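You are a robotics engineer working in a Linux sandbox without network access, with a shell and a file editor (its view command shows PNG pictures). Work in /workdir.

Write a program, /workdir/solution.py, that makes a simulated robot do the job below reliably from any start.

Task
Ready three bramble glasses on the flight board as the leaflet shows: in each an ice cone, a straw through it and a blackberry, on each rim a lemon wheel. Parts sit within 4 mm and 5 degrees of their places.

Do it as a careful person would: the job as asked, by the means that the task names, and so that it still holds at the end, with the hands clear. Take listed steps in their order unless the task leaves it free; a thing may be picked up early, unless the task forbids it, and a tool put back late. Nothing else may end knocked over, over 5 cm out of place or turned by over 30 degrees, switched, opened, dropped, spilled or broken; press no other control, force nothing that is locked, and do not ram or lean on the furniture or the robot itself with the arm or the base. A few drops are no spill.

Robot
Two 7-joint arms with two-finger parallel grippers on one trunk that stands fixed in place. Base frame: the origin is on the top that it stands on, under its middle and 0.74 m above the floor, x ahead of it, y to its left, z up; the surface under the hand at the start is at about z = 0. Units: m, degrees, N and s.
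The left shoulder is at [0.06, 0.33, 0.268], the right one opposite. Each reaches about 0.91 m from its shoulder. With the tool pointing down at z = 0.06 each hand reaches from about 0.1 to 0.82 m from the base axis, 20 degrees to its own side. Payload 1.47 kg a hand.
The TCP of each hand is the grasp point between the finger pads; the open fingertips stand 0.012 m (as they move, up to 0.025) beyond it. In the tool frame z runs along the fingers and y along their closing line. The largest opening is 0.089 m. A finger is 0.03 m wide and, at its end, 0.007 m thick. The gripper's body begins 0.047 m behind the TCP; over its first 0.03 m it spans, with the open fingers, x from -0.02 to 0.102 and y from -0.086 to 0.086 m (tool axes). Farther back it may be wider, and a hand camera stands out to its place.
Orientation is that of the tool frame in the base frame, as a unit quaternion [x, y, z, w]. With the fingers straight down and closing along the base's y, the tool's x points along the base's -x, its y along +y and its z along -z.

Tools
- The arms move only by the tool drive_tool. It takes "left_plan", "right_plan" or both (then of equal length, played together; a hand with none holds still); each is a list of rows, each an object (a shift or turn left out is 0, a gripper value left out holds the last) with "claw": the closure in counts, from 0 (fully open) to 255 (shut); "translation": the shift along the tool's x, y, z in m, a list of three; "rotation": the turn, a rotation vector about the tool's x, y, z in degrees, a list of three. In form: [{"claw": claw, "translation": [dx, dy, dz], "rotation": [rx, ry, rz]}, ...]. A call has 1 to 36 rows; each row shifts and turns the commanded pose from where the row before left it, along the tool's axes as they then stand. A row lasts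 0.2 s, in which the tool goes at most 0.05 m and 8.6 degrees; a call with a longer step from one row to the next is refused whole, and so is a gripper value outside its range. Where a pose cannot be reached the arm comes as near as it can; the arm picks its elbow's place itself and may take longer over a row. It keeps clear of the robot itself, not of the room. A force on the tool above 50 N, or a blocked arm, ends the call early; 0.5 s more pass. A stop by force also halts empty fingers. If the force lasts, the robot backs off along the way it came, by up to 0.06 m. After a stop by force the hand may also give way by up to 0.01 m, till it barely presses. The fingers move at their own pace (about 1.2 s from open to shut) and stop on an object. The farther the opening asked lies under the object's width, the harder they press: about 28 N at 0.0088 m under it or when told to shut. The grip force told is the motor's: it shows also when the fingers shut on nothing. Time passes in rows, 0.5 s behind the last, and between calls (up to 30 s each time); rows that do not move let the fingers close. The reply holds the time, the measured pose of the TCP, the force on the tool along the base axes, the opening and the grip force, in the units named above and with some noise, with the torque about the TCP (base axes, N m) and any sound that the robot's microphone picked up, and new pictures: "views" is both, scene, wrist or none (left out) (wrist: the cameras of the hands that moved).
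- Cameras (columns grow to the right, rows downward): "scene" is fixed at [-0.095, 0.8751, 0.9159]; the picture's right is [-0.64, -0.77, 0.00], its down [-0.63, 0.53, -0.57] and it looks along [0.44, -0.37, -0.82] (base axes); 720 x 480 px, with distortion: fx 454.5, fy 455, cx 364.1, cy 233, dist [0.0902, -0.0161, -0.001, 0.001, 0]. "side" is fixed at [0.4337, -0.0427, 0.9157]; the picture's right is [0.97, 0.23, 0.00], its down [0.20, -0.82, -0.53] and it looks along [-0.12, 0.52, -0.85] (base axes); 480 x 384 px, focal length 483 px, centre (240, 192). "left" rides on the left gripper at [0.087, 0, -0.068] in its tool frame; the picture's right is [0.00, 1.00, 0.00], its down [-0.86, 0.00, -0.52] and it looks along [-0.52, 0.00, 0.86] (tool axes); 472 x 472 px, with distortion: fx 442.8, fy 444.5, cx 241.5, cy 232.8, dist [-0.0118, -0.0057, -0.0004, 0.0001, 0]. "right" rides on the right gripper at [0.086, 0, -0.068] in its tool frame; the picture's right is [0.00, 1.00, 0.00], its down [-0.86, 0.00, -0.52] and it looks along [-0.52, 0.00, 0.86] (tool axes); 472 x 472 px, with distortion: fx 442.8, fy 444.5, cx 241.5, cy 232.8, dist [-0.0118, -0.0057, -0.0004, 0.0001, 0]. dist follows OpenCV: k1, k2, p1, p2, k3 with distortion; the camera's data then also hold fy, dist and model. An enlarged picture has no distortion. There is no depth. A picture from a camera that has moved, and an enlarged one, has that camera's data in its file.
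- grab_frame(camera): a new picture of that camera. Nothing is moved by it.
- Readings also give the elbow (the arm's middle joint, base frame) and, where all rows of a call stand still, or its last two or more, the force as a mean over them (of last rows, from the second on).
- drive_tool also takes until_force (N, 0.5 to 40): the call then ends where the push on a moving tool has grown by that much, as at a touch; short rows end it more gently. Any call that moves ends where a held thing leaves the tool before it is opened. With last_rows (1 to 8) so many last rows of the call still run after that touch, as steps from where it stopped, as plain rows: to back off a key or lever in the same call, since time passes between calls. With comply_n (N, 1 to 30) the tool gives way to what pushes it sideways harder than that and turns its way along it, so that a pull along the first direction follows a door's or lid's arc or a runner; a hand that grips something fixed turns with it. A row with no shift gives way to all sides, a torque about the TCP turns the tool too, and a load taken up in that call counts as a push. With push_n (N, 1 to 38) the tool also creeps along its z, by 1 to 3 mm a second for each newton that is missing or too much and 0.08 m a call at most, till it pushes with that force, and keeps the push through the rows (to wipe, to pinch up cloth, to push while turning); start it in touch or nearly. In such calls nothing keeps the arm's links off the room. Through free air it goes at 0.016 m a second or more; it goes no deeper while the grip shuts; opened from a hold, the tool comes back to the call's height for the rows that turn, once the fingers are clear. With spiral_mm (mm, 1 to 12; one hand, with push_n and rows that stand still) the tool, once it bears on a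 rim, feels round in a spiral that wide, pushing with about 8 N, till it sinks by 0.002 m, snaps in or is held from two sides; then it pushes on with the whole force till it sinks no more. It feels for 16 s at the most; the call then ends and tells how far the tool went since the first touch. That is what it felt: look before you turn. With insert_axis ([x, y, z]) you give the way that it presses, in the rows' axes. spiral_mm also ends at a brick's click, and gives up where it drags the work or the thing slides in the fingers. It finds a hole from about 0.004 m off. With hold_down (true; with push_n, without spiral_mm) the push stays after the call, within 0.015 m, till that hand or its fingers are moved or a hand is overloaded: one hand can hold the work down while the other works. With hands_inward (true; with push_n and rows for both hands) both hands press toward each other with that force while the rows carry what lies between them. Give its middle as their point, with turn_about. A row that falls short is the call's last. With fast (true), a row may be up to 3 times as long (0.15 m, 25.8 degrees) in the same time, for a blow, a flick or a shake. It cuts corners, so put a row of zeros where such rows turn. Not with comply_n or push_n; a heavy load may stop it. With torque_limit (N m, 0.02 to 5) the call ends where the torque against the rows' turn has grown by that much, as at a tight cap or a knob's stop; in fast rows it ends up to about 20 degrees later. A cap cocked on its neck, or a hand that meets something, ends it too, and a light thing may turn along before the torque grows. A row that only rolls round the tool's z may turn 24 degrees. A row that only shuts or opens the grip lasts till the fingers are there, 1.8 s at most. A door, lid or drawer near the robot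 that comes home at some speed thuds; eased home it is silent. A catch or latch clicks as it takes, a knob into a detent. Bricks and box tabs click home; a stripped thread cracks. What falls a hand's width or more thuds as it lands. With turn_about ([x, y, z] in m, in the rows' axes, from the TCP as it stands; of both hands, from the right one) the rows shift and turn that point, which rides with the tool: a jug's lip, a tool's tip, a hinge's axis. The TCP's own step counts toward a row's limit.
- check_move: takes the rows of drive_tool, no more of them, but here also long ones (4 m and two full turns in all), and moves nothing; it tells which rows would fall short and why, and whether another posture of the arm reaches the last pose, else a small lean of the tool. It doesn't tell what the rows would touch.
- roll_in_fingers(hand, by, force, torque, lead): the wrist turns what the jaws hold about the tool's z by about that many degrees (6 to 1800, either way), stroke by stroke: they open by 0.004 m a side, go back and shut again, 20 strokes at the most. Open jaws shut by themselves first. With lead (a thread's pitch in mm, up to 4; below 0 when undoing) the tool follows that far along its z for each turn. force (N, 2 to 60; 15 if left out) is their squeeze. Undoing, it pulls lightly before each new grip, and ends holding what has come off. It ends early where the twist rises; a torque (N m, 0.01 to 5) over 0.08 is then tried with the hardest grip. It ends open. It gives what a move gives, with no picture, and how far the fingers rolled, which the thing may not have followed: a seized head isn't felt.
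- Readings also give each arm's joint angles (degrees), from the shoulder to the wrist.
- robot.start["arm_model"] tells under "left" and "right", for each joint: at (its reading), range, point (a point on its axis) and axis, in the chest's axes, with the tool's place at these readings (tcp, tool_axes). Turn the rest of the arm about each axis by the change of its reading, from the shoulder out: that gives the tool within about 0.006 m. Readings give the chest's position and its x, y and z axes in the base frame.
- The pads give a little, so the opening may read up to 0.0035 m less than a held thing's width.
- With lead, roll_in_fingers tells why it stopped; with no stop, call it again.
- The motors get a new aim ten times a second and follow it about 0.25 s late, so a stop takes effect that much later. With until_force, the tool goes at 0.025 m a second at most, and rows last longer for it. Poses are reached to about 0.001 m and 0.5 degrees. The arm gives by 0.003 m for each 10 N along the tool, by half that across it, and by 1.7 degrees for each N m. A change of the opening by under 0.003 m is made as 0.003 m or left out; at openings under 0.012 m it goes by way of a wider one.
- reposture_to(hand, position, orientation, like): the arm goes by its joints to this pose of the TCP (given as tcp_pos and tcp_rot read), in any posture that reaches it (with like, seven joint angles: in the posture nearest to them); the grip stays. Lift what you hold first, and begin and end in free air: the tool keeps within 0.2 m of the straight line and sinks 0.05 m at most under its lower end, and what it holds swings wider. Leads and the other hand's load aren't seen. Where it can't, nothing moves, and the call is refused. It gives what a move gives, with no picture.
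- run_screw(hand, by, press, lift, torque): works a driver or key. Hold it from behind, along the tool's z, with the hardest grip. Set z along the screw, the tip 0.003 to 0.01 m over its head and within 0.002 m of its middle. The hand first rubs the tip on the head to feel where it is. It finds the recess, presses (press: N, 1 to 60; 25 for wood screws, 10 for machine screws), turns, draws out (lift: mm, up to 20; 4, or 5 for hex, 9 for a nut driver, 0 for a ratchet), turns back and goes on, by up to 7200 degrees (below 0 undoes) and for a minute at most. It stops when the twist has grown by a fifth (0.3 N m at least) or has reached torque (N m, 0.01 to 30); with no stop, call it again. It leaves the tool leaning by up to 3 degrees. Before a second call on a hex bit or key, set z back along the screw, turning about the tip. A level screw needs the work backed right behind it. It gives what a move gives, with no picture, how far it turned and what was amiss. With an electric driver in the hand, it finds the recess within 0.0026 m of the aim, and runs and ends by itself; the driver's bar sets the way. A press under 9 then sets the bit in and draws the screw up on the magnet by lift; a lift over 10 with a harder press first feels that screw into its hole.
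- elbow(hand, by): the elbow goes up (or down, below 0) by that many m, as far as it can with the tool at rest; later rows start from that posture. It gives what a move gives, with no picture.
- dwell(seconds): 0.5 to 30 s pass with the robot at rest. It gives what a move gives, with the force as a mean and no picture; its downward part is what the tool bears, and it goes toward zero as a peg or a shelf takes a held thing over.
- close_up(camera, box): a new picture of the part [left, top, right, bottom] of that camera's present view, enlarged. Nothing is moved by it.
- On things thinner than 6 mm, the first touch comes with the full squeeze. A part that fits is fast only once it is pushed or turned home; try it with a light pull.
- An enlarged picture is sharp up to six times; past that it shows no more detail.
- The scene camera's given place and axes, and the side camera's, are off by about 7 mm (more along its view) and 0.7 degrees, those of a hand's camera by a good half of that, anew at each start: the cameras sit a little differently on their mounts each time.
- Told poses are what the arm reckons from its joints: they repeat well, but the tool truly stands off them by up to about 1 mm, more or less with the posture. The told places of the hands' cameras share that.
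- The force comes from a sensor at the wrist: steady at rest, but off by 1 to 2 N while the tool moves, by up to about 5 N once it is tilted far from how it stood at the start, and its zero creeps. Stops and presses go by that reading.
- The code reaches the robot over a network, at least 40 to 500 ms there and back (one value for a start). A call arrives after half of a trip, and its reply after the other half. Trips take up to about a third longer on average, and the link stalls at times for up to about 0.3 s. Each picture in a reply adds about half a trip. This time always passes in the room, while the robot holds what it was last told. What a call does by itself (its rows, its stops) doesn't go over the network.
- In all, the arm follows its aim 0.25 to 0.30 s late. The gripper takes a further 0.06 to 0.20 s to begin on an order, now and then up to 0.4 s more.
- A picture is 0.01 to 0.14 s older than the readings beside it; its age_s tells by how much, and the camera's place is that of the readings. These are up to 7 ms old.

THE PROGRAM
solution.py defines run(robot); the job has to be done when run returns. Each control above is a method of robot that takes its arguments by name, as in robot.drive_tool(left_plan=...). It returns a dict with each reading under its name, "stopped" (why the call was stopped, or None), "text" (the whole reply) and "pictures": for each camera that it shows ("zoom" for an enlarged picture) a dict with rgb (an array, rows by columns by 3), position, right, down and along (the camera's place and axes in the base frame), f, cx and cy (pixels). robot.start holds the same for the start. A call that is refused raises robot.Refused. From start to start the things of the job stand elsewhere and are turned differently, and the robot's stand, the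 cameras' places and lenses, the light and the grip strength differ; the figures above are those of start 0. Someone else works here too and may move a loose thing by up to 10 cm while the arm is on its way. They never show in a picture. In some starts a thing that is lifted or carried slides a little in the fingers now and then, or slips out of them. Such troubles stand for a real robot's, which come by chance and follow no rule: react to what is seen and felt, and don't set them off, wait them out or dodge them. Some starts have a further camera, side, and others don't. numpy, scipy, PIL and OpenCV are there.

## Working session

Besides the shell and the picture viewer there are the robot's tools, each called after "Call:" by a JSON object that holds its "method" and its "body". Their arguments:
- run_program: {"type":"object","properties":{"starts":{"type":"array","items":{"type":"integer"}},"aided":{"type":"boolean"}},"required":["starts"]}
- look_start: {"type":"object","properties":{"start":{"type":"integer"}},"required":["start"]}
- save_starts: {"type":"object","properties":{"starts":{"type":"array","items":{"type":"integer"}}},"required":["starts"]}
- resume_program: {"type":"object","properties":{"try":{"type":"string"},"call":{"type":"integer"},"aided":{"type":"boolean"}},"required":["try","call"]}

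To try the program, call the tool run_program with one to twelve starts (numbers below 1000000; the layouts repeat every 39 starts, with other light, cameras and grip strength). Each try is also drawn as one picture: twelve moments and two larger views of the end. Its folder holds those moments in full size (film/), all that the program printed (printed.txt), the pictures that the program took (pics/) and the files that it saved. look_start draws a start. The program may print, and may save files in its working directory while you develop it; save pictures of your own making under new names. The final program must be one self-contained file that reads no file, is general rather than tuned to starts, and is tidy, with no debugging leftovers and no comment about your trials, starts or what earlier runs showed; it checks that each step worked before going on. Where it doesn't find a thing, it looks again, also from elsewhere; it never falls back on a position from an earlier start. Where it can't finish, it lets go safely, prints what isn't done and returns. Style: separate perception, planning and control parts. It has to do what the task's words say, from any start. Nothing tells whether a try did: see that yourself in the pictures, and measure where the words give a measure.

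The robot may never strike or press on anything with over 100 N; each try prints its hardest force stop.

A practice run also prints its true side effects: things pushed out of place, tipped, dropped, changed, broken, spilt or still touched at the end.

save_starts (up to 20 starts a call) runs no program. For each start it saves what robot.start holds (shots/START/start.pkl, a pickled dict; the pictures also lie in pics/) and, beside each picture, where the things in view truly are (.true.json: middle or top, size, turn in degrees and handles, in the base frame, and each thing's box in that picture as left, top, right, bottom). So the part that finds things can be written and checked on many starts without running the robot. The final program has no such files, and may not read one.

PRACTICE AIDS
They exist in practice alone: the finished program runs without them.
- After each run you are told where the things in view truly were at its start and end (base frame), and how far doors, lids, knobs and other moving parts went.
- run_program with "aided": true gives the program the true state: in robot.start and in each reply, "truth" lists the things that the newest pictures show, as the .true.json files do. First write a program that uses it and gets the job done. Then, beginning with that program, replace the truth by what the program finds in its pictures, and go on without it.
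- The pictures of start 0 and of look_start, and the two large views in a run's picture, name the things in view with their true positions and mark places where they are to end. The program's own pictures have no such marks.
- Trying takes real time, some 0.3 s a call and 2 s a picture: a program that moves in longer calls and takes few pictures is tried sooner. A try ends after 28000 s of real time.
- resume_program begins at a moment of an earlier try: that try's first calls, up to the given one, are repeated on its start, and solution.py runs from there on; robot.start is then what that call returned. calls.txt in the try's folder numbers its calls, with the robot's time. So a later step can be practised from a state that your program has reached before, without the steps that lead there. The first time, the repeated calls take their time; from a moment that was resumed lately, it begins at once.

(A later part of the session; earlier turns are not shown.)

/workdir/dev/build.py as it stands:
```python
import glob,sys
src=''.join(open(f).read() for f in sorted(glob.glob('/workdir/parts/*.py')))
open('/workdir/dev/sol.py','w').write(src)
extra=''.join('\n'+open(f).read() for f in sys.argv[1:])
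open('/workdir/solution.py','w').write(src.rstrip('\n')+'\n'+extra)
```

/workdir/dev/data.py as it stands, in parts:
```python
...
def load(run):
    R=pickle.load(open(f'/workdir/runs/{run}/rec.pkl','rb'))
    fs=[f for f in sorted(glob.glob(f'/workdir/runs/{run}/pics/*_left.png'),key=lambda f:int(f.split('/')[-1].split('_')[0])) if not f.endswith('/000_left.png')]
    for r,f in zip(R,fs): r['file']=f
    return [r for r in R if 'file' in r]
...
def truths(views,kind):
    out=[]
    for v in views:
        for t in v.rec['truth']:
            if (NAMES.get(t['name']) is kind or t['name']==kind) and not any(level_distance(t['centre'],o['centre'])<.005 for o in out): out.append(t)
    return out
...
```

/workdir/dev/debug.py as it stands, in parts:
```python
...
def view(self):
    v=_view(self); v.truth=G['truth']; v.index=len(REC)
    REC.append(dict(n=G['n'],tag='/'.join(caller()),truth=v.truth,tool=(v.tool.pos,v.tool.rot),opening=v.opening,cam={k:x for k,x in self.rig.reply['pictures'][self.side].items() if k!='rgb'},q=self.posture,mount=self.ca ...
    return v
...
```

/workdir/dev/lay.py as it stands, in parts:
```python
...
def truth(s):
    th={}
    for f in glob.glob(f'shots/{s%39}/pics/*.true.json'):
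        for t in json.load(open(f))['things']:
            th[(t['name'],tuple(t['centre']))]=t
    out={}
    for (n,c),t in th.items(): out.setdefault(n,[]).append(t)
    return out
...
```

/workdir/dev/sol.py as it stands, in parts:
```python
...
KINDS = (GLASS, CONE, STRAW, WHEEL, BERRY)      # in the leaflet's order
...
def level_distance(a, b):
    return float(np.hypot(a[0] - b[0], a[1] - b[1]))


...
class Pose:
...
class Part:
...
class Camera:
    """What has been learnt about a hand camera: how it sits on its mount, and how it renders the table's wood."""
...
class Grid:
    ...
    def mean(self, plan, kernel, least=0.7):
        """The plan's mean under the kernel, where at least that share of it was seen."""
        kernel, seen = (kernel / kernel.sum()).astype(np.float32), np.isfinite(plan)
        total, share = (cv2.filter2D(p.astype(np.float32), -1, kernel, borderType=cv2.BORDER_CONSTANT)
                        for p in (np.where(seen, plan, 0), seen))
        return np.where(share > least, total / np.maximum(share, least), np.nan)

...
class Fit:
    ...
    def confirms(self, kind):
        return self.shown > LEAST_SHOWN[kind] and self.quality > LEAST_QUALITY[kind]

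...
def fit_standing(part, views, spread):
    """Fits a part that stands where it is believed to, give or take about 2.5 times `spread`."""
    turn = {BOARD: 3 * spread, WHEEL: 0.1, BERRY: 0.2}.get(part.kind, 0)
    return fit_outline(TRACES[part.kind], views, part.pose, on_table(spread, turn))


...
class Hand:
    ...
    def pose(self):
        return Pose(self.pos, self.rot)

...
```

```bash
cd /workdir && cat parts/50_job.py
```

```text
# ======================================================================================
# The job: getting to know the table
# ======================================================================================

PARKED = np.radians([-75, -20, 0, 110, 0, 90, 0.0])     # the right arm, out of the left one's way
TABLE = ((-0.05, -0.55), (0.68, 1.08))                  # corners of the stretch that is searched
LEAST_BOARD_SCORE = 0.6


class Scout:
    """Looks round with the hand camera and keeps the scene up to date."""

    def __init__(self, arm):
        self.arm, self.hand, self.scene, self.room = arm, arm.hand, arm.scene, arm.scene.room

    def survey(self):
        scene, camera = self.scene, self.hand.camera
        views = self.find_wall() + self.sweep()
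        learn_wood(camera, views)
        self.room.measure(views)
        scene.set_board(Part(BOARD, self.find_board(views)))
        glasses = [Part(GLASS, standing(place))
                   for score, place in search(GLASS, views, Grid(*TABLE), GLASS.stock_height, 0.005)[:3] if score > 0.3]
        round_board = self.look_round_board()
        calibrate(camera, views + round_board, [scene.board] + glasses)
        for kind in KINDS:
            guesses = find_standing(kind, views, Grid(*TABLE), self.room, [kind.stock_height])
            self.take_stock(kind, [part.pos for part in guesses])
        self.room.clutter_y = min([part.pos[1] for part in scene.stock]
                                  + [station.seat[1] for station in scene.stations]) - 0.06
        for glass in scene.stocked(GLASS)[:1]:
            close = self.look_twice(at_height(glass.pos, GLASS_HEIGHT), 0.2)
            calibrate(camera, views + round_board + close, [scene.board] + scene.stocked(GLASS))

    def find_wall(self):
        """Looks to the left, farther and farther, till the table is seen to end."""
        centres, radii = arm_balls(self.hand.side, self.hand.posture[None], hand_balls(self.hand.opening))
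        self.room.wall_y = max(self.room.wall_y, (centres[0, :, 1] + radii).max() + 0.015)
        views = []
        for _ in range(4):
            before = self.room.wall_y
            views.append(self.arm.look_at((0.3, min(before + 0.12, 0.9), 0), (0.55, 0.6), (0.55, 0.7)))
            learn_wood(self.hand.camera, views)
            self.room.measure(views)
            if self.room.wall_y < before + 0.03:
                break
        return views

    def spots(self, pitch):
        """Places all over the stretch of table where the job's things may be, in the order of a sweep."""
        xs = np.linspace(0.18, 0.42, round(0.24 / pitch) + 1)
        ys = self.room.wall_y - 0.16 - np.arange(0, 0.73, pitch)
        return [np.array([x, y, 0.0]) for row, y in enumerate(ys) for x in xs[::(-1) ** row]]

    def sweep(self, distance=0.48):
        views = []
        for spot in self.spots(0.24):
            with suppress(Setback):
                views.append(self.arm.look_at(spot, (distance, distance + 0.06)))
        return views

    def find_board(self, views):
        for distance in (0.42, 0.54, None):
            score, pose = search_board(views, Grid(*TABLE, 0.004)) if views else (0, None)
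            if score > LEAST_BOARD_SCORE:
                return pose
            if distance:
                views = self.sweep(distance)
        raise Missing(BOARD)

    def find_board_again(self):
        board = self.scene.board
        views = self.look_twice(board.pos, 0.5)
        found = self.find_board(views)
        found = standing(found.pos, board.pose.yaw + wrap(found.yaw - board.pose.yaw, np.pi))
        views += self.look_twice(found.pos, 0.4)
        self.scene.move_board(fit_standing(Part(BOARD, found), views, 0.005).pose)

    def look_round_board(self):
        """Views of the board from several sides and heights."""
        middle = (self.scene.board.pos + self.scene.stations[-1].seat) / 2
        outward, views = bearing(middle - SHOULDER[self.hand.side]), []
        for turn, height, lean in ((-110, 0.22, 0), (0, 0.22, 0), (110, 0.22, 0), (45, 0.14, -20), (-45, 0.3, -20)):
            stands = [Stand(tool_axes(outward + np.radians(turn + off), np.radians(lean)), [middle + (height + up) * UP],
                            cost=abs(off) / 30 + 10 * up) for off in (0, -20, 20, -40, 40) for up in (0, 0.05, 0.1)]
            with suppress(Setback):
                self.arm.go_to_best(stands)
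                views.append(self.hand.view())
        return views

    def look_twice(self, spot, distance, slants=(0.3, 0.15, 0.5), sides=(None, None)):
        """Views of the spot from two sides, or as many as the arm can get."""
        views = []
        for side in sides:
            with suppress(Setback):
                views.append(self.arm.look_at(spot, distance * np.array([1, 1.2, 1.45]), slants, side, *views))
        return views

    def take_stock(self, kind, guesses):
        """Finds the parts of this kind that are not on the board, looking at the guessed places first."""
        scene, found, visited = self.scene, [], []
        wanted = len(scene.stations) - len(scene.placed(kind))
        for spot in guesses + self.spots(0.18):
            if len(found) >= wanted:
                break
            if any(level_distance(spot, other) < APART[kind] for other in visited + [part.pos for part in found]):
                continue
            visited.append(spot)
            views = self.look_twice(at_height(spot, kind.stock_height), 0.33)
            grid = Grid(spot[:2] - 0.2, spot[:2] + 0.2)
            for part in find_standing(kind, views, grid, self.room, [kind.stock_height]) if views else []:
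                if all(level_distance(part.pos, other.pos) > APART[kind] for other in found + scene.placed(kind)):
                    fit = fit_resting(part, views, 0.001)
                    if fit.confirms(kind):
                        found.append(Part(kind, fit.pose))
        scene.stock = [part for part in scene.stock if part.kind is not kind] + found[:wanted]

    def inspect(self, station, kinds):
        """Measures these parts of the station from two sides, and from farther off if one does not show.

        Heights are counted from the glass's rim. Returns the parts that were not seen."""
        scene, glass = self.scene, station.parts[GLASS]
        unseen = [station.parts[kind] for kind in kinds]
        side = scene.yaw + kinds[-1].bearing
        sides = (side - 1.1, side + 1.1) if kinds[-1].offset else (None, None)
        for distance, slants in ((0.22, (0.45, 0.3, 0.6)), (0.28, (0.3, 0.15, 0.7))):
            views = self.look_twice(at_height(station.seat, 0.11), distance, slants, sides)

            def measured(fit_of, part):
                return fit_of(part, [view.among(scene.hiding(part)) for view in views], 0.003)

            board = measured(fit_standing, scene.board) if GLASS in kinds else None
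            if board and board.confirms(BOARD):
                scene.move_board(board.pose)
            rim = measured(fit_freely, glass)
            if not rim.confirms(GLASS):
                continue
            level = 0.0 if glass in unseen else GLASS.final_height - rim.pose.pos[2]
            glass.pose = rim.pose.shifted(level * UP)
            for part in list(unseen):
                fit = rim if part is glass else measured(fit_freely, part)
                if fit.confirms(part.kind):
                    part.pose = fit.pose.shifted(level * UP)
                    unseen.remove(part)
            if not unseen:
                break
        return unseen


# ======================================================================================
# The job: taking a part and putting it in its place
# ======================================================================================

class Handler:
    """Takes parts up and puts them down, looking and feeling at each stage."""

    def __init__(self, arm):
        self.arm, self.hand, self.scene = arm, arm.hand, arm.scene
        self.load = None        # the held part
        self.held = None        # its pose in the tool frame
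        self.origin = None      # its pose before it was taken
        self.skews = []         # how far sideways of the jaws' middle the camera has seen gripped cones

    @staticmethod
    def receivers(kind, station):
        """What the fingers may come close to when they work on a part of this kind at the station."""
        return [station.parts.get(GLASS), station.parts.get(CONE) if kind in (STRAW, BERRY) else None]

    def hover(self, tool, height):
        self.hand.settle_at(tool.pos + height * UP, tool.rot)

    def sight(self, part, spread, view):
        """Measures where a resting part stands; tells whether the view has shown it."""
        if part.kind is GLASS and view.slant(part.pose.apply(GLASS_HEIGHT / 2 * UP)) > STEEP_ENOUGH:
            return False
        others = self.scene.hiding(part) + ([self.load] if self.load else [])
        fit = fit_standing(part, [view.among(others)], spread)
        if fit.refutes(part.kind):
            raise Missing(part.kind)
        if fit.confirms(part.kind):
            if part is self.scene.board:
                self.scene.move_board(fit.pose)
            part.pose = fit.pose
        return fit.confirms(part.kind)

    def sight_load(self, view):
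        """Measures how the held part sits in the fingers now."""
        load = self.load
        load.pose = view.tool @ self.held
        fit = fit_held(load, view.among(self.scene.hiding(load)))
        if fit.confirms(load.kind):
            load.pose, self.held = fit.pose, view.tool.inverse() @ fit.pose

    def close(self, grip):
        """Closes the fingers; tells whether they hold something of the right width."""
        hand = self.hand
        if grip.asks:
            hand.close_on(grip.asks, grip.squeeze)
        else:
            hand.close_gently(*grip.holds, grip.squeeze)
        return grip.holds[0] < hand.opening < grip.holds[1] + 0.001 and hand.squeeze > grip.squeeze / 2

    def take(self, part, station):
        hand, kind, grip = self.hand, part.kind, GRIPS[part.kind]
        hand.set_opening(grip.wide)
        place_space = self.arm.space([part] + self.receivers(kind, station))
        pick_space = place_space if station.parts.get(kind) is part else self.arm.space([part])
        grasp = self.arm.travel(plan_pick(part, self.scene.target(kind, station), pick_space, place_space, hand.posture)).note
        seen = False
        for rise in grip.rises:
            self.hover(part.pose @ grasp, rise)
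            seen |= self.sight(part, 0.0015 if seen else 0.003, hand.view())
        if not seen:
            raise Missing(kind)
        tool = part.pose @ grasp
        self.hover(tool, grip.rises[-1])
        if (hand.feel_toward(tool.pos, 3) and hand.pos[2] > tool.pos[2] + 0.004) or not self.close(grip):
            raise Missing(kind)
        view = hand.view().among(self.scene.hiding(part))
        fit = fit_gripped(part, view)
        if kind is CONE:
            self.learn_skew(part, view)
        self.scene.forget(part)
        self.load, self.origin = part, part.pose
        self.held = hand.pose.inverse() @ (fit.pose if fit.confirms(kind) else part.pose)
        hand.move(hand.pos + grip.rises[0] * UP, speed=0.1)
        self.sight_load(hand.view())

    def put(self, station):
        hand, part = self.hand, self.load
        kind, grip = part.kind, GRIPS[part.kind]
        stands = self.scene.target(kind, station).stands(self.held.inverse())
        chosen = self.arm.go_to_best(stands, grip.loose, self.receivers(kind, station), part).note

        def place():
            return min(self.scene.target(kind, station).poses(), key=lambda pose: np.linalg.norm(pose.rot - chosen.rot))

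        def goal():
            return self.scene.target(kind, station).release(place(), self.held.inverse())

        for trial in (0, 0.0015, -0.0015):
            view = hand.view()
            self.sight_load(view)
            self.sight(station.base(kind), 0.0025, view)
            self.hover(goal(), grip.descents[-1])
            view = hand.view()
            self.sight_load(view)
            if kind is not GLASS:
                self.sight(station.base(kind), 0.001, view)
            if self.lower(goal().shifted(trial * grip_axes(view.tool)[0])):
                part.pose, station.parts[kind] = place(), part
                self.let_go(grip.loose, 0.07)
                return
            hand.move(at_height(hand.pos, goal().pos[2] + grip.descents[0]), speed=0.1)
        raise Setback(f"a {kind.name} does not go into its place")

    def lower(self, tool):
        """Lowers the load from just over its place till it rests; tells whether it has gone all the way."""
        hand, kind = self.hand, self.load.kind
        self.hover(tool, GRIPS[kind].descents[-1])
        if kind is GLASS:
            return self.seat_glass(tool)
        if kind is BERRY:
            hand.feel_toward(tool.pos + 0.001 * UP, 3, 0.015)
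            if hand.pos[2] < tool.pos[2] + 0.004:
                hand.settle_finely(tool.pos, tool.rot, tool.rot[:, 1])
            return hand.pos[2] < tool.pos[2] + 0.004
        if not hand.feel_toward(tool.pos - 0.006 * UP, 3, 0.015) and kind is CONE:
            return False
        if kind is CONE and hand.pos[2] < tool.pos[2] + 0.006:
            hand.settle_at(at_height(tool.pos, hand.pos[2] + 0.0003), tool.rot, 0.02)
        return hand.pos[2] < tool.pos[2] + 0.006

    def seat_glass(self, tool):
        """A carried glass hangs a little askew, so its foot may land on the seat's edge, or in the seat but off centre."""
        hand, aim = self.hand, tool.pos
        for _ in range(5):
            if not hand.feel_toward(aim - 0.006 * UP, 3, 0.015):
                return False
            if hand.pos[2] < aim[2] + 0.003:
                break
            aim = aim - 0.0018 * hand.bearing_side(hand.pos[2] - BOARD_TOP)
            hand.move(at_height(aim, hand.pos[2]), speed=0.02)
        else:
            return False
        place = tool @ self.held
        hand.set_opening(GRIPS[GLASS].loose)
        fit = fit_gripped(Part(GLASS, place.shifted(aim - tool.pos)), hand.view())
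        error = fit.pose.pos - place.pos
        if fit.confirms(GLASS) and np.linalg.norm(error) > 0.0007 and self.close(GRIPS[GLASS]):
            along = grip_axes(hand.pose)[0]
            aim = at_height(tool.pos + along * ((hand.pos - error - tool.pos) @ along), hand.pos[2])
            hand.move_through([(hand.pos + 0.002 * UP, tool.rot), (aim + 0.002 * UP, tool.rot)], 0.02)
            hand.feel_toward(aim - 0.003 * UP, 3, 0.015)
        return True

    def let_go(self, opening, rise):
        self.hand.set_opening(opening)
        self.load = None
        self.hand.move(self.hand.pos + rise * UP, speed=0.1)

    def put_back(self):
        hand, part, grip = self.hand, self.load, GRIPS[self.load.kind]
        part.pose = hand.pose @ self.held
        tool = self.origin @ self.held.inverse()
        self.arm.go_to_best([Stand(tool.rot, [tool.pos + grip.rises[0] * UP, tool.pos])], grip.wide, load=part)
        self.sight_load(hand.view())
        tool = self.origin @ self.held.inverse()
        self.hover(tool, grip.rises[0])
        hand.feel_toward(tool.pos - 0.003 * UP, 3)
        part.pose = self.origin
        self.scene.stock.append(part)
        self.let_go(grip.wide, grip.rises[0])

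    def shift_cone(self, station, shift):
        """Pinches a cone's top with the jaws' middle off by `shift`, so that they draw it there."""
        hand, cone, glass = self.hand, station.parts[CONE], station.parts[GLASS]
        hand.set_opening(CONE_TIP.wide + 2 * np.linalg.norm(shift))
        close_by = [part for part in station.parts.values() if part.kind is not STRAW]
        stand = self.arm.go_to_best(cone_tip_stands(cone, bearing(shift)), without=close_by)
        grasp, across = standing(cone.pos).inverse() @ Pose(stand.path[-1], stand.rot), stand.rot[:, 1]
        with suppress(Missing):
            self.sight(cone, 0.001, hand.view())
        self.hover(standing(cone.pos) @ grasp, CONE_TIP.rises[-1])
        if not self.sight(cone, 0.0007, hand.view()):
            raise Missing(CONE)
        tool = standing(cone.pos + shift - self.skew * across) @ grasp
        if not hand.feel_toward(tool.pos, 3):
            hand.settle_finely(tool.pos, tool.rot, across)
            if self.close(CONE_TIP):
                self.learn_skew(cone, hand.view())
            hand.set_opening(CONE_TIP.loose)
            fit_gripped(cone, hand.view())
        self.let_go(CONE_TIP.loose, CONE_TIP.rises[0])

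    def learn_skew(self, cone, view):
        """The jaws centre what they hold, so a cone in them tells how far the camera's reckoning is off sideways."""
        fit = fit_gripped(cone, view)
        if fit.confirms(CONE):
            self.skews.append(view.tool.inverse().apply(fit.pose.apply(CONE_HEIGHT / 2 * UP))[1])

    @property
    def skew(self):
        return np.median(self.skews) if self.skews else 0.0


# ======================================================================================
# The job: its steps, their checks, and what is done after a setback
# ======================================================================================

CLOSE_ENOUGH = {GLASS: 0.0045, CONE: 0.0025, STRAW: 0.0035, WHEEL: 0.003, BERRY: 0.0025}


class Job:
    ATTEMPTS = 6

    def __init__(self, robot):
        rig, self.scene = Rig(robot), Scene()
        self.hand, spare = Hand(rig, "left"), Hand(rig, "right")
        self.arm, self.spare_arm = Arm(self.hand, spare, self.scene), Arm(spare, self.hand, self.scene)
        self.scout, self.handler = Scout(self.arm), Handler(self.arm)

    def run(self):
        self.spare_arm.travel([Stand(None, [], posture=PARKED)])
        self.scout.survey()
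        self.scene.direction = min((0.0, np.pi), key=self.effort)
        for kind in KINDS:
            for station in self.scene.stations:
                if station.base(kind) and (kind is not BERRY or CONE in station.parts):
                    self.install(kind, station)
        self.hand.set_opening(FULL_OPENING)
        self.arm.look_at(self.scene.board.pos + 0.1 * UP, (0.42, 0.48))

    def effort(self, direction):
        """How hard the garnish would be to place with the leaflet's long axis in this direction."""
        scene = self.scene
        total, yaw = 0.0, scene.board.pose.yaw + direction
        for kind in (WHEEL, BERRY):
            for station in scene.stations:
                part = self.nearest(kind, station)
                if part is None:
                    continue
                built = [Part(k, Target(k, s.seat, yaw).poses()[0]).posts() for s in scene.stations
                         for k in KINDS[:KINDS.index(kind)] if s is not station or k not in (GLASS, CONE)]
                others = [p.posts() for p in scene.stocked(WHEEL) + scene.stocked(BERRY) if p is not part]
                space = replace(self.arm.space(), posts=np.vstack(built + others))
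                options = plan_pick(part, Target(kind, station.seat, yaw), space, space, self.hand.posture)
                total += options[0].cost if options else 30
        return total

    def nearest(self, kind, station):
        return min(self.scene.stocked(kind), key=lambda part: level_distance(part.pos, station.seat), default=None)

    def install(self, kind, station):
        """Works at one step till it is seen to be done, or till the attempts are used up."""
        setback = None
        for _ in range(self.ATTEMPTS):
            try:
                if setback:
                    self.recover(kind, setback)
                setback = None
                if self.attempt(kind, station):
                    return
            except Setback as latest:
                setback = latest
        if setback:
            with suppress(Setback):
                self.recover(kind, setback)

    def attempt(self, kind, station):
        """Brings a part, or corrects the one that is there; tells whether nothing more is to be done about it."""
        part = station.parts.get(kind) or self.nearest(kind, station)
        if part is None:
            return True
        if kind is BERRY and kind in station.parts:
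            sink = 0.8 * self.scene.misfit(part, station)[0][2]
            self.handler.shift_cone(station, sink / WEDGE_RATIO * heading(bearing(station.seat - part.pos)))
        else:
            self.handler.take(part, station)
            self.handler.put(station)
        if part in self.scout.inspect(station, [CONE, kind] if kind in (STRAW, BERRY) else [kind]):
            self.scene.forget(part)
            raise Missing(kind)
        shift, angle = self.scene.misfit(part, station)
        if kind is BERRY:
            return shift[2] < CLOSE_ENOUGH[kind]
        done = np.linalg.norm(shift) < CLOSE_ENOUGH[kind] and angle < 1.4 * ANGLE_TOLERANCE
        if done and kind is STRAW:
            self.true_cone(station)
        return done

    def true_cone(self, station):
        """A berry's height hangs on the cone's place, to a fraction of a millimetre."""
        for _ in range(4):
            error = at_height(self.scene.misfit(station.parts[CONE], station)[0], 0)
            if abs(error @ heading(self.scene.yaw + BERRY.bearing)) < 0.0003 and np.linalg.norm(error) < 0.0013:
                return
            self.handler.shift_cone(station, -error)
            self.scout.inspect(station, [STRAW, CONE])

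    def recover(self, kind, setback):
        """Empties the hand and finds again what has gone astray."""
        handler, last_seen = self.handler, self.hand.pos
        if handler.load and not isinstance(setback, Dropped):
            handler.put_back()
        else:
            handler.let_go(GRIPS[kind].wide, 0.03)
        if isinstance(setback, Missing) and setback.kind is BOARD:
            self.scout.find_board_again()
        elif isinstance(setback, Dropped) or (isinstance(setback, Missing) and setback.kind is kind):
            self.scout.take_stock(kind, [last_seen] + [part.pos for part in self.scene.stocked(kind)])


def run(robot):
    Job(robot).run()
```

```bash
cd /workdir && cat dev/data.py dev/l.sh dev/s.sh dev/ed.py dev/plantest.py; ls shots | head -50 | tr '\n' ' '; ls shots/0 shots/0/pics
```

```text
import sys,glob,pickle; sys.path.insert(0,'/workdir/dev')
import numpy as np, cv2
from PIL import Image
import os
if os.path.exists("/workdir/pics/m1.png"): os.remove("/workdir/pics/m1.png")
def load(run):
    R=pickle.load(open(f'/workdir/runs/{run}/rec.pkl','rb'))
    fs=[f for f in sorted(glob.glob(f'/workdir/runs/{run}/pics/*_left.png'),key=lambda f:int(f.split('/')[-1].split('_')[0])) if not f.endswith('/000_left.png')]
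    for r,f in zip(R,fs): r['file']=f
    return [r for r in R if 'file' in r]
def rgb(r): return np.array(Image.open(r['file']).convert('RGB'))
def montage(ims,cols,size,name):
    rows=(len(ims)+cols-1)//cols; M=Image.new('RGB',(size[0]*cols,size[1]*rows))
    for i,im in enumerate(ims): M.paste(Image.fromarray(im).resize(size,Image.LANCZOS),(i%cols*size[0],i//cols*size[1]))
    M.save('/workdir/pics/'+name)
from sol import *
np.set_printoptions(precision=2,suppress=True,linewidth=170)
NAMES={'serving glass':GLASS,'ice cone':CONE,'purple straw':STRAW,'lemon wheel':WHEEL,'garnish blackberry':BERRY}
RUNS=['014_start1','016_start35','016_start2','016_start4','016_start7','025_start6','025_start12','025_start22','025_start42']
def view(r,cam):
    v=View(cam,{**r['cam'],'rgb':rgb(r)},Pose(*r['tool']),r['opening']); v.rec=r; return v
def truths(views,kind):
    out=[]
    for v in views:
        for t in v.rec['truth']:
            if (NAMES.get(t['name']) is kind or t['name']==kind) and not any(level_distance(t['centre'],o['centre'])<.005 for o in out): out.append(t)
    return out
def crop(v,p,half,size=120):
    c=v.project(np.array(p)); h=half/v.pixel_size(np.array(p)); k=size/(2*h)
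    return cv2.warpAffine(v.rgb*np.where(v.seen>0,1,.5)[...,None].astype(np.float32),np.array([[k,0,size/2-k*c[0]],[0,k,size/2-k*c[1]]]),(size,size),flags=cv2.INTER_CUBIC).clip(0,255).astype(np.uint8)
def overlay(fit,v,half,size=240):
    im=crop(v,fit.pose.pos if not fit.matches else fit.pose.apply(np.concatenate([t.points for t,_,_ in fit.matches]).mean(0)),half,size)
    p=fit.pose.pos if not fit.matches else fit.pose.apply(np.concatenate([t.points for t,_,_ in fit.matches]).mean(0))
    c=v.project(p); k=size/(2*half/v.pixel_size(p))
    for t,px,w in fit.matches:
        if t.view is v:
            for a in (v.project(fit.pose.apply(t.points))-c)*k+size/2:
                if 0<=a[0]<size-1 and 0<=a[1]<size-1: im[int(round(a[1])),int(round(a[0]))]=(0,255,0); im[int(round(a[1])),min(int(round(a[0]))+1,size-1)]=(0,255,0)
    return im
#!/bin/bash
# notable events only
for d in "$@"; do for r in /workdir/runs/$d*; do echo "## $(basename $r)"; python3 - $r/log.txt <<'P'
import sys,re
out=''; cur=''; ev=[]
def flush():
    global out,ev
    if ev: out+='\n'+cur+' '+' '.join(ev[:7])+(' ...%d more'%(len(ev)-7) if len(ev)>7 else '')
    ev=[]
worst={}; last=''
for l in open(sys.argv[1]):
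    n,l=l[:5].strip(),re.sub(r'\s+',' ',l[5:].strip()).replace('[ ','[').replace(' ]',']')
    if l.startswith('=='): flush(); cur=n+' '+re.sub(r' t=.*','',l[3:])+':'; mis=0
    elif l.startswith('FINAL'):
        flush()
        v=[[float(x) for x in m.split()] for m in re.findall(r'\[([^\]]*)\]',l)]
        bad=len(v)<3 or any(sum(x*x for x in a)**.5>3.2 for a in v) or ('berry' not in l and any(abs(int(x))>4 for m in re.findall(r'\] (\d+)/?(-?\d+)?',l) for x in m if x))
        if bad: out+='\n'+l
    elif l.startswith('end'): flush(); out+='\n'+l
    elif l.startswith('MISFIT'):
        mis+=1
        if mis>1 and 'berry' not in l or mis>2 or 'UNSEEN' in l: ev.append('redo'+re.sub(r'MISFIT [a-z ]+','',l))
    elif re.match(r'SETBACK in (take|put|put_back|ease|recover|inspect)|!!|DROP|.*Error|UNDONE|board again|TRUE',l):
        if l!=last or True: ev.append('<'+n+' '+l.replace('SETBACK in ','').replace('Setback ','').replace('Missing ','').replace(' was not found',' n/f')[:110 if l.startswith('TRUE') else 60]+'>')
        last=l
flush()
print(out.strip('\n'))
P
done; done
#!/bin/bash
# s.sh RUN FROM TO
awk -v a=$2 -v b=$3 '$1+0>=a && $1+0<=b' /workdir/runs/$1/log.txt | sed -E 's/ +/ /g; s/\[ /[/g; s/ \]/]/g; s/ tilt 0\.0//; s/ tilt 0$//; s/ sh 1\.00//; s/(sight_load|standing) //; s/ice cone/cone/; s/lemon wheel/wheel/; s/blackberry/berry/; s/UNCONFIRMED/UNC/' | cut -c1-${4:-130}
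def sub(path,a,b,n=1):
    path='/workdir/'+path; s=open(path).read(); assert s.count(a)>=1,(path,a); open(path,'w').write(s.replace(a,b,n))
def between(path,a,b,new):
    path='/workdir/'+path; s=open(path).read(); i=s.index(a); j=s.index(b,i+1) if b else len(s); open(path,'w').write(s[:i]+new+s[j:])
import sys,time; sys.path.insert(0,'dev')
from sol import *; from lay import truth; import pickle
np.set_printoptions(precision=2,suppress=True,linewidth=170)
NAMES={'serving glass':GLASS,'ice cone':CONE,'purple straw':STRAW,'lemon wheel':WHEEL,'garnish blackberry':BERRY}
def room_of(T):
    r=Room(); cy=np.mean([t['centre'][1] for t in T['ice cone']]); r.wall_y=cy+.715
    fx=max(max(t['centre'][0] for t in T['lemon wheel']),max(t['centre'][0] for t in T['garnish blackberry']))+.05
    r.back_x=fx+.19; r.free_x[:]=r.back_x; r.free_x[(r.YS>cy+.04)&(r.YS<cy+.48)]=fx; r.free_x[r.YS<cy-.2]=fx
    r.clutter_y=min(t['centre'][1] for t in T['purple straw'])-.06
    return r
PARK=np.radians([-75,-20,0,110,0,90,0.])
def test(s):
    T=truth(s); room=room_of(T); t0=time.time()
    if any(len(T.get(n,[]))!=3 for n in NAMES): print(s,'missing',{n:len(T.get(n,[])) for n in NAMES})
    b=T['flight board'][0]; yaw=np.radians(b['yaw']); seats=[np.array(b['centre'])+i*.11*heading(yaw) for i in (-1,0,1)]
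    seats.sort(key=lambda p:level_distance(p,SHOULDER['left']))
    c,r=arm_balls('right',PARK[None],hand_balls(.0888)); other=np.c_[c[0],r]
    res=[]
    for flip in (0,np.pi):
        loose=[Part(k,standing(t['centre'],np.radians(t['yaw']))) for n,k in NAMES.items() for t in T[n]]
        placed=[]; now=np.radians([0,-23,0,128,0,75,0.]); line=''
        sp=lambda skip: Space('left',room,np.vstack([p.posts() for p in loose+placed if p not in skip]),other)
        for kind in KINDS:
            line+=' | '
            for i,seat in enumerate(seats):
                cand=[p for p in loose if p.kind is kind]
                if not cand: continue
                part=min(cand,key=lambda p:level_distance(p.pos,seat))
                finals=final_poses(kind,seat,yaw+flip)
                own=[p for p in placed if level_distance(p.pos,seat)<.01 and (p.kind is GLASS or kind is STRAW)]
                if flip and kind in (GLASS,CONE,STRAW):
                    loose.remove(part); placed.append(Part(kind,finals[0])); continue
                o=plan_pick(part,finals,sp([part]),sp([part]+own),now)
                if not o: line+=' XXX'; 
                else:
                    r1=plan_route(sp([]),now,o[0].posture,hand_balls(GRIPS[kind].wide))
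                    pl=best_stands(sp([part]+own),place_stands(kind,finals,o[0].note),hand_balls(GRIPS[kind].loose),o[0].posture)
                    load=np.vstack([hand_balls(GRIPS[kind].holds[1]),Part(kind,o[0].note.inverse()).balls()])
                    r2=plan_route(sp([part]),o[0].posture,pl[0].posture,load,o[0].rot.T@UP) if pl else None
                    lean=np.degrees(np.arcsin(-o[0].note.rot[2,0]))
                    line+=' %.1f/%d/%s%s'%(o[0].cost,round(lean),len(r1) if r1 else 'N',len(r2) if r2 else 'N')
                    if pl: now=pl[0].posture
                loose.remove(part); placed.append(Part(kind,finals[0]))
        res.append(line)
    print(s,res[0],'  FLIP',res[1][9:],round(time.time()-t0),flush=True)
if __name__=='__main__':
    print(link_frames('right',PARK)[0][[3,6]])
    for s in map(int,sys.argv[1:]): test(s)
0 1 10 11 12 13 14 15 16 17 18 19 2 20 21 22 23 24 25 26 27 28 29 3 30 31 32 33 34 35 36 37 38 4 5 6 7 8 9 shots/0:
pics
start.pkl

shots/0/pics:
000_left.json
000_left.png
000_left.true.json
000_right.json
000_right.png
000_right.true.json
000_scene.json
000_scene.png
000_scene.true.json
000_side.json
000_side.png
000_side.true.json
```

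```bash
cd /workdir && cat dev/lay.py | head -30; cd dev && python3 - <<'P'
import os; os.chdir('/workdir')
import sys; sys.path.insert(0,'dev')
from lay import truth
import numpy as np
L=np.array([.06,.33]); R=np.array([.06,-.33])
for s in range(39):
    T=truth(s); b=T['flight board'][0]
    def m(n): 
        a=np.array([t['centre'][:2] for t in T.get(n,[])]); return '(%3d,%4d)'%tuple(a.mean(0)*1000) if len(a) else 'none'
    st=np.array([t['centre'][:2] for t in T.get('purple straw',[])])
    yaw=np.radians(b['yaw']); seats=np.array([np.array(b['centre'][:2])+i*.11*np.array([np.cos(yaw),np.sin(yaw)]) for i in(-1,0,1)])
    print('%2d B%s %4d G%s C%s S%s W%s Be%s | sL %.2f sR %.2f seatR %.2f-%.2f seatL %.2f-%.2f'%(s,m('flight board'),b['yaw'],m('serving glass'),m('ice cone'),m('purple straw'),m('lemon wheel'),m('garnish blackberry'),np.linalg.norm(st-L,axis=1).max(),np.linalg.norm(st-R,axis=1).max(),*np.sort(np.linalg.norm(seats-R,axis=1))[[0,2]],*np.sort(np.linalg.norm(seats-L,axis=1))[[0,2]]))
P
```

```text
import pickle,json,glob,numpy as np,cv2
def truth(s):
    th={}
    for f in glob.glob(f'shots/{s%39}/pics/*.true.json'):
        for t in json.load(open(f))['things']:
            th[(t['name'],tuple(t['centre']))]=t
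    out={}
    for (n,c),t in th.items(): out.setdefault(n,[]).append(t)
    return out
if __name__=='__main__':
    ims=[]
    for s in range(39):
        T=truth(s); im=np.full((150,300,3),255,np.uint8); S=200
        P=lambda x,y:(int((1.03-y)*S),int((0.65-x)*S))
        for y in (.33,-.33): cv2.circle(im,P(.06,y),13,(0,0,0),-1)
        b=T['flight board'][0]; a=np.radians(b['yaw']); c=np.array(b['centre'][:2]); e=np.array([np.cos(a),np.sin(a)]); n=np.array([-e[1],e[0]])
        cv2.fillPoly(im,[np.array([P(*(c+i*.165*e+j*.055*n)) for i,j in ((1,1),(1,-1),(-1,-1),(-1,1))])],(40,80,140))
        for k,col,r in (('serving glass',(255,150,0),8),('ice cone',(150,150,150),6),('purple straw',(200,0,200),2),('lemon wheel',(0,200,255),4),('garnish blackberry',(0,0,0),2)):
            for t in T.get(k,[]): cv2.circle(im,P(*t['centre'][:2]),r,col,-1)
        cv2.putText(im,str(s),(250,20),0,.6,(0,0,255),2); cv2.rectangle(im,(0,0),(299,149),(0,0,0))
        ims.append(im)
        R=[c+i*.11*e for i in (-1,0,1)]
        dl=lambda p:np.hypot(p[0]-.06,p[1]-.33); dr=lambda p:np.hypot(p[0]-.06,p[1]+.33)
        f=lambda L,d:'%.2f-%.2f'%(min(map(d,L)),max(map(d,L)))
        g=lambda k:[t['centre'] for t in T[k]]
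        if s in (0,4,6,7,17,18,19,20,21,23,26,30,34,35,36,38): print(s,'board L',f(R,dl),'R',f(R,dr),'glass L',f(g('serving glass'),dl),'cone L',f(g('ice cone'),dl),'straw L',f(g('purple straw'),dl),'R',f(g('purple straw'),dr),[k for k in T if len(T[k])!=3 and k!='flight board'])
    ims+= [ims[0]*0]*3
    cv2.imwrite('dev/v.png',np.vstack([np.hstack(ims[i:i+6]) for i in range(0,42,6)]))
 0 B(223, 578)  133 G(328, 809) C(370, 295) S(470, 192) W(463, 610) Be(459, 447) | sL 0.48 sR 0.69 seatR 0.86-0.99 seatL 0.29-0.34
 1 B(258, 394)  -96 G(268, 651) C(320, 131) S(286, -15) W(414, 498) Be(410, 311) | sL 0.45 sR 0.41 seatR 0.64-0.86 seatL 0.19-0.27
 2 B(338,  25)  -88 G(398, 334) C(320,-217) S(333,-361) W(457, 107) Be(461, -67) | sL 0.77 sR 0.32 seatR 0.37-0.54 seatL 0.34-0.50
 3 B(268, 226)   90 G(254, 493) C(345, -24) S(306,-138) W(430, 316) Be(406, 134) | sL 0.54 sR 0.35 seatR 0.49-0.70 seatL 0.21-0.30
 4 B(169, 519) -162 G(306, 832) C(316, 235) S(183,  91) W(410, 600) Be(405, 412) | sL 0.30 sR 0.44 seatR 0.82-0.91 seatL 0.16-0.31
 5 B(333,  25)  -92 G(343, 310) C(387,-227) S(307,-353) W(484, 152) Be(455, -35) | sL 0.74 sR 0.29 seatR 0.36-0.54 seatL 0.34-0.49
 6 B(157, 562)   41 G(326, 860) C(325, 327) S(215, 180) W(447, 677) Be(389, 504) | sL 0.24 sR 0.56 seatR 0.82-0.98 seatL 0.16-0.35
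 7 B(121, 592)  103 G(266, 805) C(288, 327) S(300, 180) W(422, 717) Be(331, 576) | sL 0.32 sR 0.59 seatR 0.82-1.03 seatL 0.18-0.37
 8 B(288,  83)  -96 G(336, 380) C(347,-178) S(437,-299) W(420, 191) Be(436,   6) | sL 0.77 sR 0.42 seatR 0.37-0.57 seatL 0.28-0.42
 9 B(215,  28)  112 G(378, 348) C(389,-220) S(445,-341) W(381, 152) Be(428, -40) | sL 0.81 sR 0.43 seatR 0.32-0.47 seatL 0.23-0.45
10 B(291,  16) -103 G(252, 319) C(358,-223) S(275,-326) W(456, 121) Be(456, -51) | sL 0.71 sR 0.26 seatR 0.32-0.52 seatL 0.33-0.47
11 B(326,  33)   92 G(276, 294) C(370,-209) S(276,-356) W(438, 144) Be(457, -55) | sL 0.74 sR 0.26 seatR 0.37-0.54 seatL 0.32-0.49
12 B(180, 104)   97 G(354, 321) C(366,-175) S(272,-314) W(479, 233) Be(472,  63) | sL 0.70 sR 0.26 seatR 0.35-0.55 seatL 0.16-0.36
13 B(239,  56)  108 G(352, 339) C(289,-210) S(424,-337) W(427, 132) Be(412, -33) | sL 0.80 sR 0.40 seatR 0.35-0.51 seatL 0.22-0.43
14 B(262,  24)   95 G(329, 334) C(366,-235) S(367,-352) W(403, 180) Be(413, -46) | sL 0.78 sR 0.35 seatR 0.32-0.50 seatL 0.27-0.47
15 B(287,  66)  -96 G(268, 283) C(278,-172) S(394,-306) W(410, 156) Be(410, -10) | sL 0.74 sR 0.38 seatR 0.36-0.56 seatL 0.28-0.43
16 B(298, 126)   85 G(330, 451) C(354,-128) S(243,-243) W(457, 235) Be(455,  38) | sL 0.62 sR 0.24 seatR 0.41-0.62 seatL 0.26-0.39
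17 B(214, 549)   23 G(412, 817) C(373, 289) S(288, 144) W(452, 617) Be(464, 445) | sL 0.32 sR 0.56 seatR 0.84-0.96 seatL 0.18-0.37
18 B(232, 288)  -87 G(244, 585) C(331,  27) S(263, -88) W(368, 432) Be(410, 195) | sL 0.49 sR 0.35 seatR 0.54-0.75 seatL 0.18-0.23
19 B(170, 548)  150 G(335, 856) C(314, 336) S(215, 175) W(416, 704) Be(423, 515) | sL 0.25 sR 0.55 seatR 0.85-0.93 seatL 0.24-0.27
20 B(287, 236)  -65 G(357, 545) C(354, -13) S(391,-118) W(493, 357) Be(474, 163) | sL 0.59 sR 0.43 seatR 0.54-0.69 seatL 0.18-0.34
21 B(277,  46)  -87 G(305, 302) C(349,-220) S(247,-369) W(488, 144) Be(429, -38) | sL 0.75 sR 0.24 seatR 0.35-0.53 seatL 0.27-0.45
22 B(169,  90)  110 G(303, 380) C(331,-183) S(322,-304) W(407, 154) Be(357, -14) | sL 0.69 sR 0.31 seatR 0.35-0.53 seatL 0.15-0.37
23 B(180, 541)  147 G(289, 828) C(339, 286) S(364, 127) W(404, 636) Be(444, 458) | sL 0.40 sR 0.58 seatR 0.84-0.93 seatL 0.24-0.27
24 B(289, 171)   75 G(353, 445) C(383,-122) S(287,-238) W(482, 211) Be(462,  28) | sL 0.63 sR 0.29 seatR 0.44-0.66 seatL 0.26-0.33
25 B(306, 219)  -84 G(315, 517) C(330, -26) S(254,-144) W(434, 316) Be(457, 154) | sL 0.52 sR 0.31 seatR 0.51-0.70 seatL 0.23-0.34
26 B(208,  95)  119 G(364, 362) C(380,-201) S(332,-328) W(391, 120) Be(435, -47) | sL 0.75 sR 0.31 seatR 0.39-0.53 seatL 0.17-0.39
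27 B(247, 543) -122 G(258, 840) C(345, 288) S(343, 136) W(474, 637) Be(463, 463) | sL 0.38 sR 0.56 seatR 0.79-1.00 seatL 0.18-0.39
28 B(218,  30)  124 G(323, 336) C(350,-226) S(356,-350) W(463, 111) Be(430, -77) | sL 0.76 sR 0.34 seatR 0.35-0.46 seatL 0.23-0.45
29 B(237,  17)   -9 G(347, 302) C(371,-219) S(316,-335) W(476, 112) Be(465, -54) | sL 0.74 sR 0.30 seatR 0.37-0.44 seatL 0.30-0.44
30 B(350,  37)  -92 G(313, 254) C(380,-216) S(410,-363) W(496, 153) Be(486, -40) | sL 0.79 sR 0.39 seatR 0.38-0.56 seatL 0.35-0.49
31 B(245,  23)  135 G(323, 287) C(373,-208) S(329,-341) W(447, 163) Be(467, -40) | sL 0.76 sR 0.31 seatR 0.38-0.44 seatL 0.25-0.47
32 B(169,  49)  -96 G(333, 332) C(380,-215) S(445,-335) W(437, 114) Be(447, -53) | sL 0.78 sR 0.43 seatR 0.29-0.50 seatL 0.21-0.40
33 B(345,   3)  -88 G(265, 294) C(306,-229) S(332,-353) W(480, 102) Be(469, -63) | sL 0.75 sR 0.32 seatR 0.36-0.52 seatL 0.36-0.52
34 B(149, 166)    2 G(267, 266) C(233,-169) S(350,-306) W(449, 189) Be(427,  16) | sL 0.71 sR 0.34 seatR 0.49-0.54 seatL 0.17-0.26
35 B(215, 204)  -91 G(273, 472) C(326, -62) S(295,-206) W(378, 252) Be(410,  90) | sL 0.61 sR 0.30 seatR 0.45-0.66 seatL 0.16-0.28
36 B(195, 576)   35 G(256, 819) C(375, 274) S(264, 143) W(460, 621) Be(460, 427) | sL 0.31 sR 0.54 seatR 0.84-0.99 seatL 0.19-0.38
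37 B(258,  45)  -91 G(446, 381) C(318,-216) S(411,-345) W(416, 180) Be(419,  -1) | sL 0.79 sR 0.40 seatR 0.33-0.52 seatL 0.27-0.44
38 B(303, 161)   90 G(211, 361) C(331, -82) S(334,-202) W(437, 271) Be(418,  64) | sL 0.60 sR 0.35 seatR 0.45-0.65 seatL 0.25-0.37
```

View /workdir/start0/pics/000_scene.png

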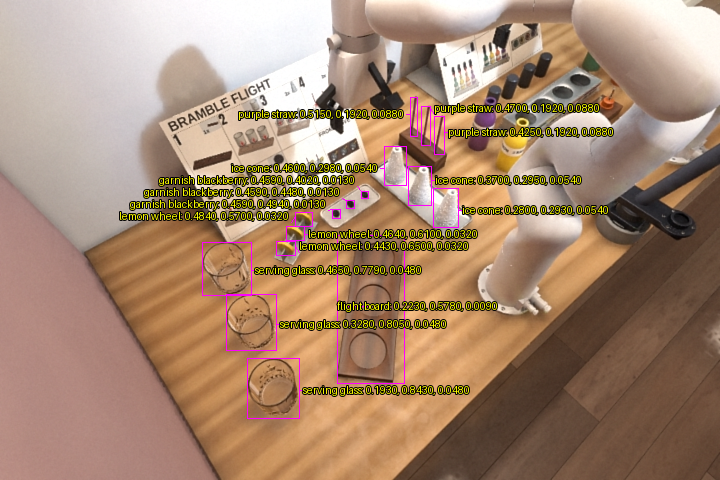

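```bash
cd /workdir && for r in runs/*; do [ -f $r/log.txt ] && awk -v r=$(basename $r) '/==/{cur=$0} /DROPPED/{print r, cur, "|", $0}' $r/log.txt; done | sed -E 's/ +/ /g' | cut -c1-170; grep -l "left the tool" runs/*/calls.txt runs/*/printed.txt 2>/dev/null | tr '\n' ' '; ls runs | tr '\n' ' '
```

```text
026_start1 139 == glass 1 t=231 | 157 DROPPED drive_tool stopped in row 7 (left hand): the held t [487.2 689.9 183.8]
026_start1 1004 == blackberry 1 t=1463 | 1062 DROPPED drive_tool stopped in row 1 (left hand): the held t [388.8 345.3 39.5]
026_start2 626 == blackberry -1 t=743 | 647 DROPPED drive_tool stopped in row 1 (left hand): the held t [ 462.2 -116. 40.3]
040_start9 110 == glass 0 t=199 | 128 DROPPED drive_tool stopped in row 5 (left hand): the held t [374.6 326.5 153.6]
040_start9 467 == straw 0 t=642 | 589 DROPPED drive_tool stopped in row 4 (left hand): the held t [218.1 20.2 175.2]
runs/010_start0/printed.txt runs/011_start0/printed.txt 003_start0 004_start0 005_start0 006_start35 007_start0 008_start0 009_start0 010_start0 011_start0 012_start0 013_start1 013_start35 014_start1 014_start35 015_start35 016_start2 016_start35 016_start4 016_start7 017_start2 018_start2 019_start2 020_start2 021_start2 022_start2 023_start2 024_start2 025_start12 025_start22 025_start42 025_start6 026_start1 026_start2 027_start2 028_start2 029_start2 030_start2 031_start2 032_start3 033_start3 034_start3 035_start1 036_start2 037_start2 038_start1 038_start2 038_start5 038_start8 039_start1 039_start8 040_start10 040_start11 040_start13 040_start14 040_start15 040_start9 041_start10 042_start10 043_start10 044_start10 045_start10 045_start11 045_start13 045_start15 046_start10 047_start10 047_start13 048_start10 
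```

```bash
cd /workdir && python3 dev/build.py dev/debug.py && cat > dev/tstock.py <<'P'
from data import *
import os,sol
out={k:[] for k in KINDS}
for run in sys.argv[1:]:
    R=load(run); cam=Camera()
    S=[r for r in R if 'take_stock' in r['tag']]
    if not S: continue
    cam.mount=S[0]['mount']; cam.wood=S[0]['wood']
    for i,r in enumerate(R):
        if 'take_stock' in r['tag'] and r['fits']:
            kind=[k for k in KINDS if k.name==r['fits'][0][1]][0]
            V=[view(x,cam) for x in R[max(i-1,0):i+1] if 'take_stock' in x['tag']]
            T=truths(V,kind)
            for f in r['fits']:
                if f[0]!='fit_resting': continue
                p=Part(kind,Pose(*f[2])); fit=fit_standing(p,V,0.001)
                each=[fit_standing(Part(kind,fit.pose),[v],0.0003) for v in V]
                ok=any(level_distance(t['centre'],fit.pose.pos)<.005 for t in T)
                if fit.confirms(kind): out[kind].append((ok,fit.quality,min([e.quality if e.shown>.2 else 9 for e in each]),sum(e.shown>.2 for e in each)))
for k,o in out.items():
    o=np.array(o,float)
    for ok in (1,0):
        a=o[o[:,0]==ok]
        if len(a): print(k.name,ok,len(a),'q',np.percentile(a[:,1],[0,10,50,90,100]),'minq',np.percentile(a[:,2],[0,10,50,90,100]),'single',int((a[:,3]<2).sum()))
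        if not ok and len(a): print(a[np.argsort(-a[:,1])][:8,1:].round(2).tolist())
P
cd dev && time python3 tstock.py 038_start1 038_start2 038_start5 038_start8 040_start10 040_start11 040_start13 040_start14 040_start15 040_start9 045_start15 032_start3 045_start13
```

```text
glass 1 30 q [0.31 0.38 0.66 0.7  0.71] minq [-0.03  0.5   0.67  0.69  0.72] single 0
ice cone 1 27 q [0.28 0.38 0.45 0.55 0.57] minq [0.21 0.35 0.44 0.53 0.63] single 2
ice cone 0 4 q [0.27 0.27 0.3  0.35 0.36] minq [0.04 0.1  0.28 0.34 0.35] single 2
[[0.36, 0.04, 2.0], [0.32, 0.35, 1.0], [0.28, 0.3, 1.0], [0.27, 0.25, 2.0]]
straw 1 24 q [0.44 0.46 0.5  0.59 0.63] minq [0.01 0.23 0.52 0.6  0.63] single 3
lemon wheel 1 24 q [0.37 0.38 0.45 0.5  0.52] minq [0.34 0.37 0.43 0.44 0.46] single 0
blackberry 1 24 q [0.47 0.56 0.67 0.72 0.74] minq [0.55 0.61 0.66 0.7  0.71] single 0
real	0m11.156s
user	0m9.825s
sys	0m0.695s
```

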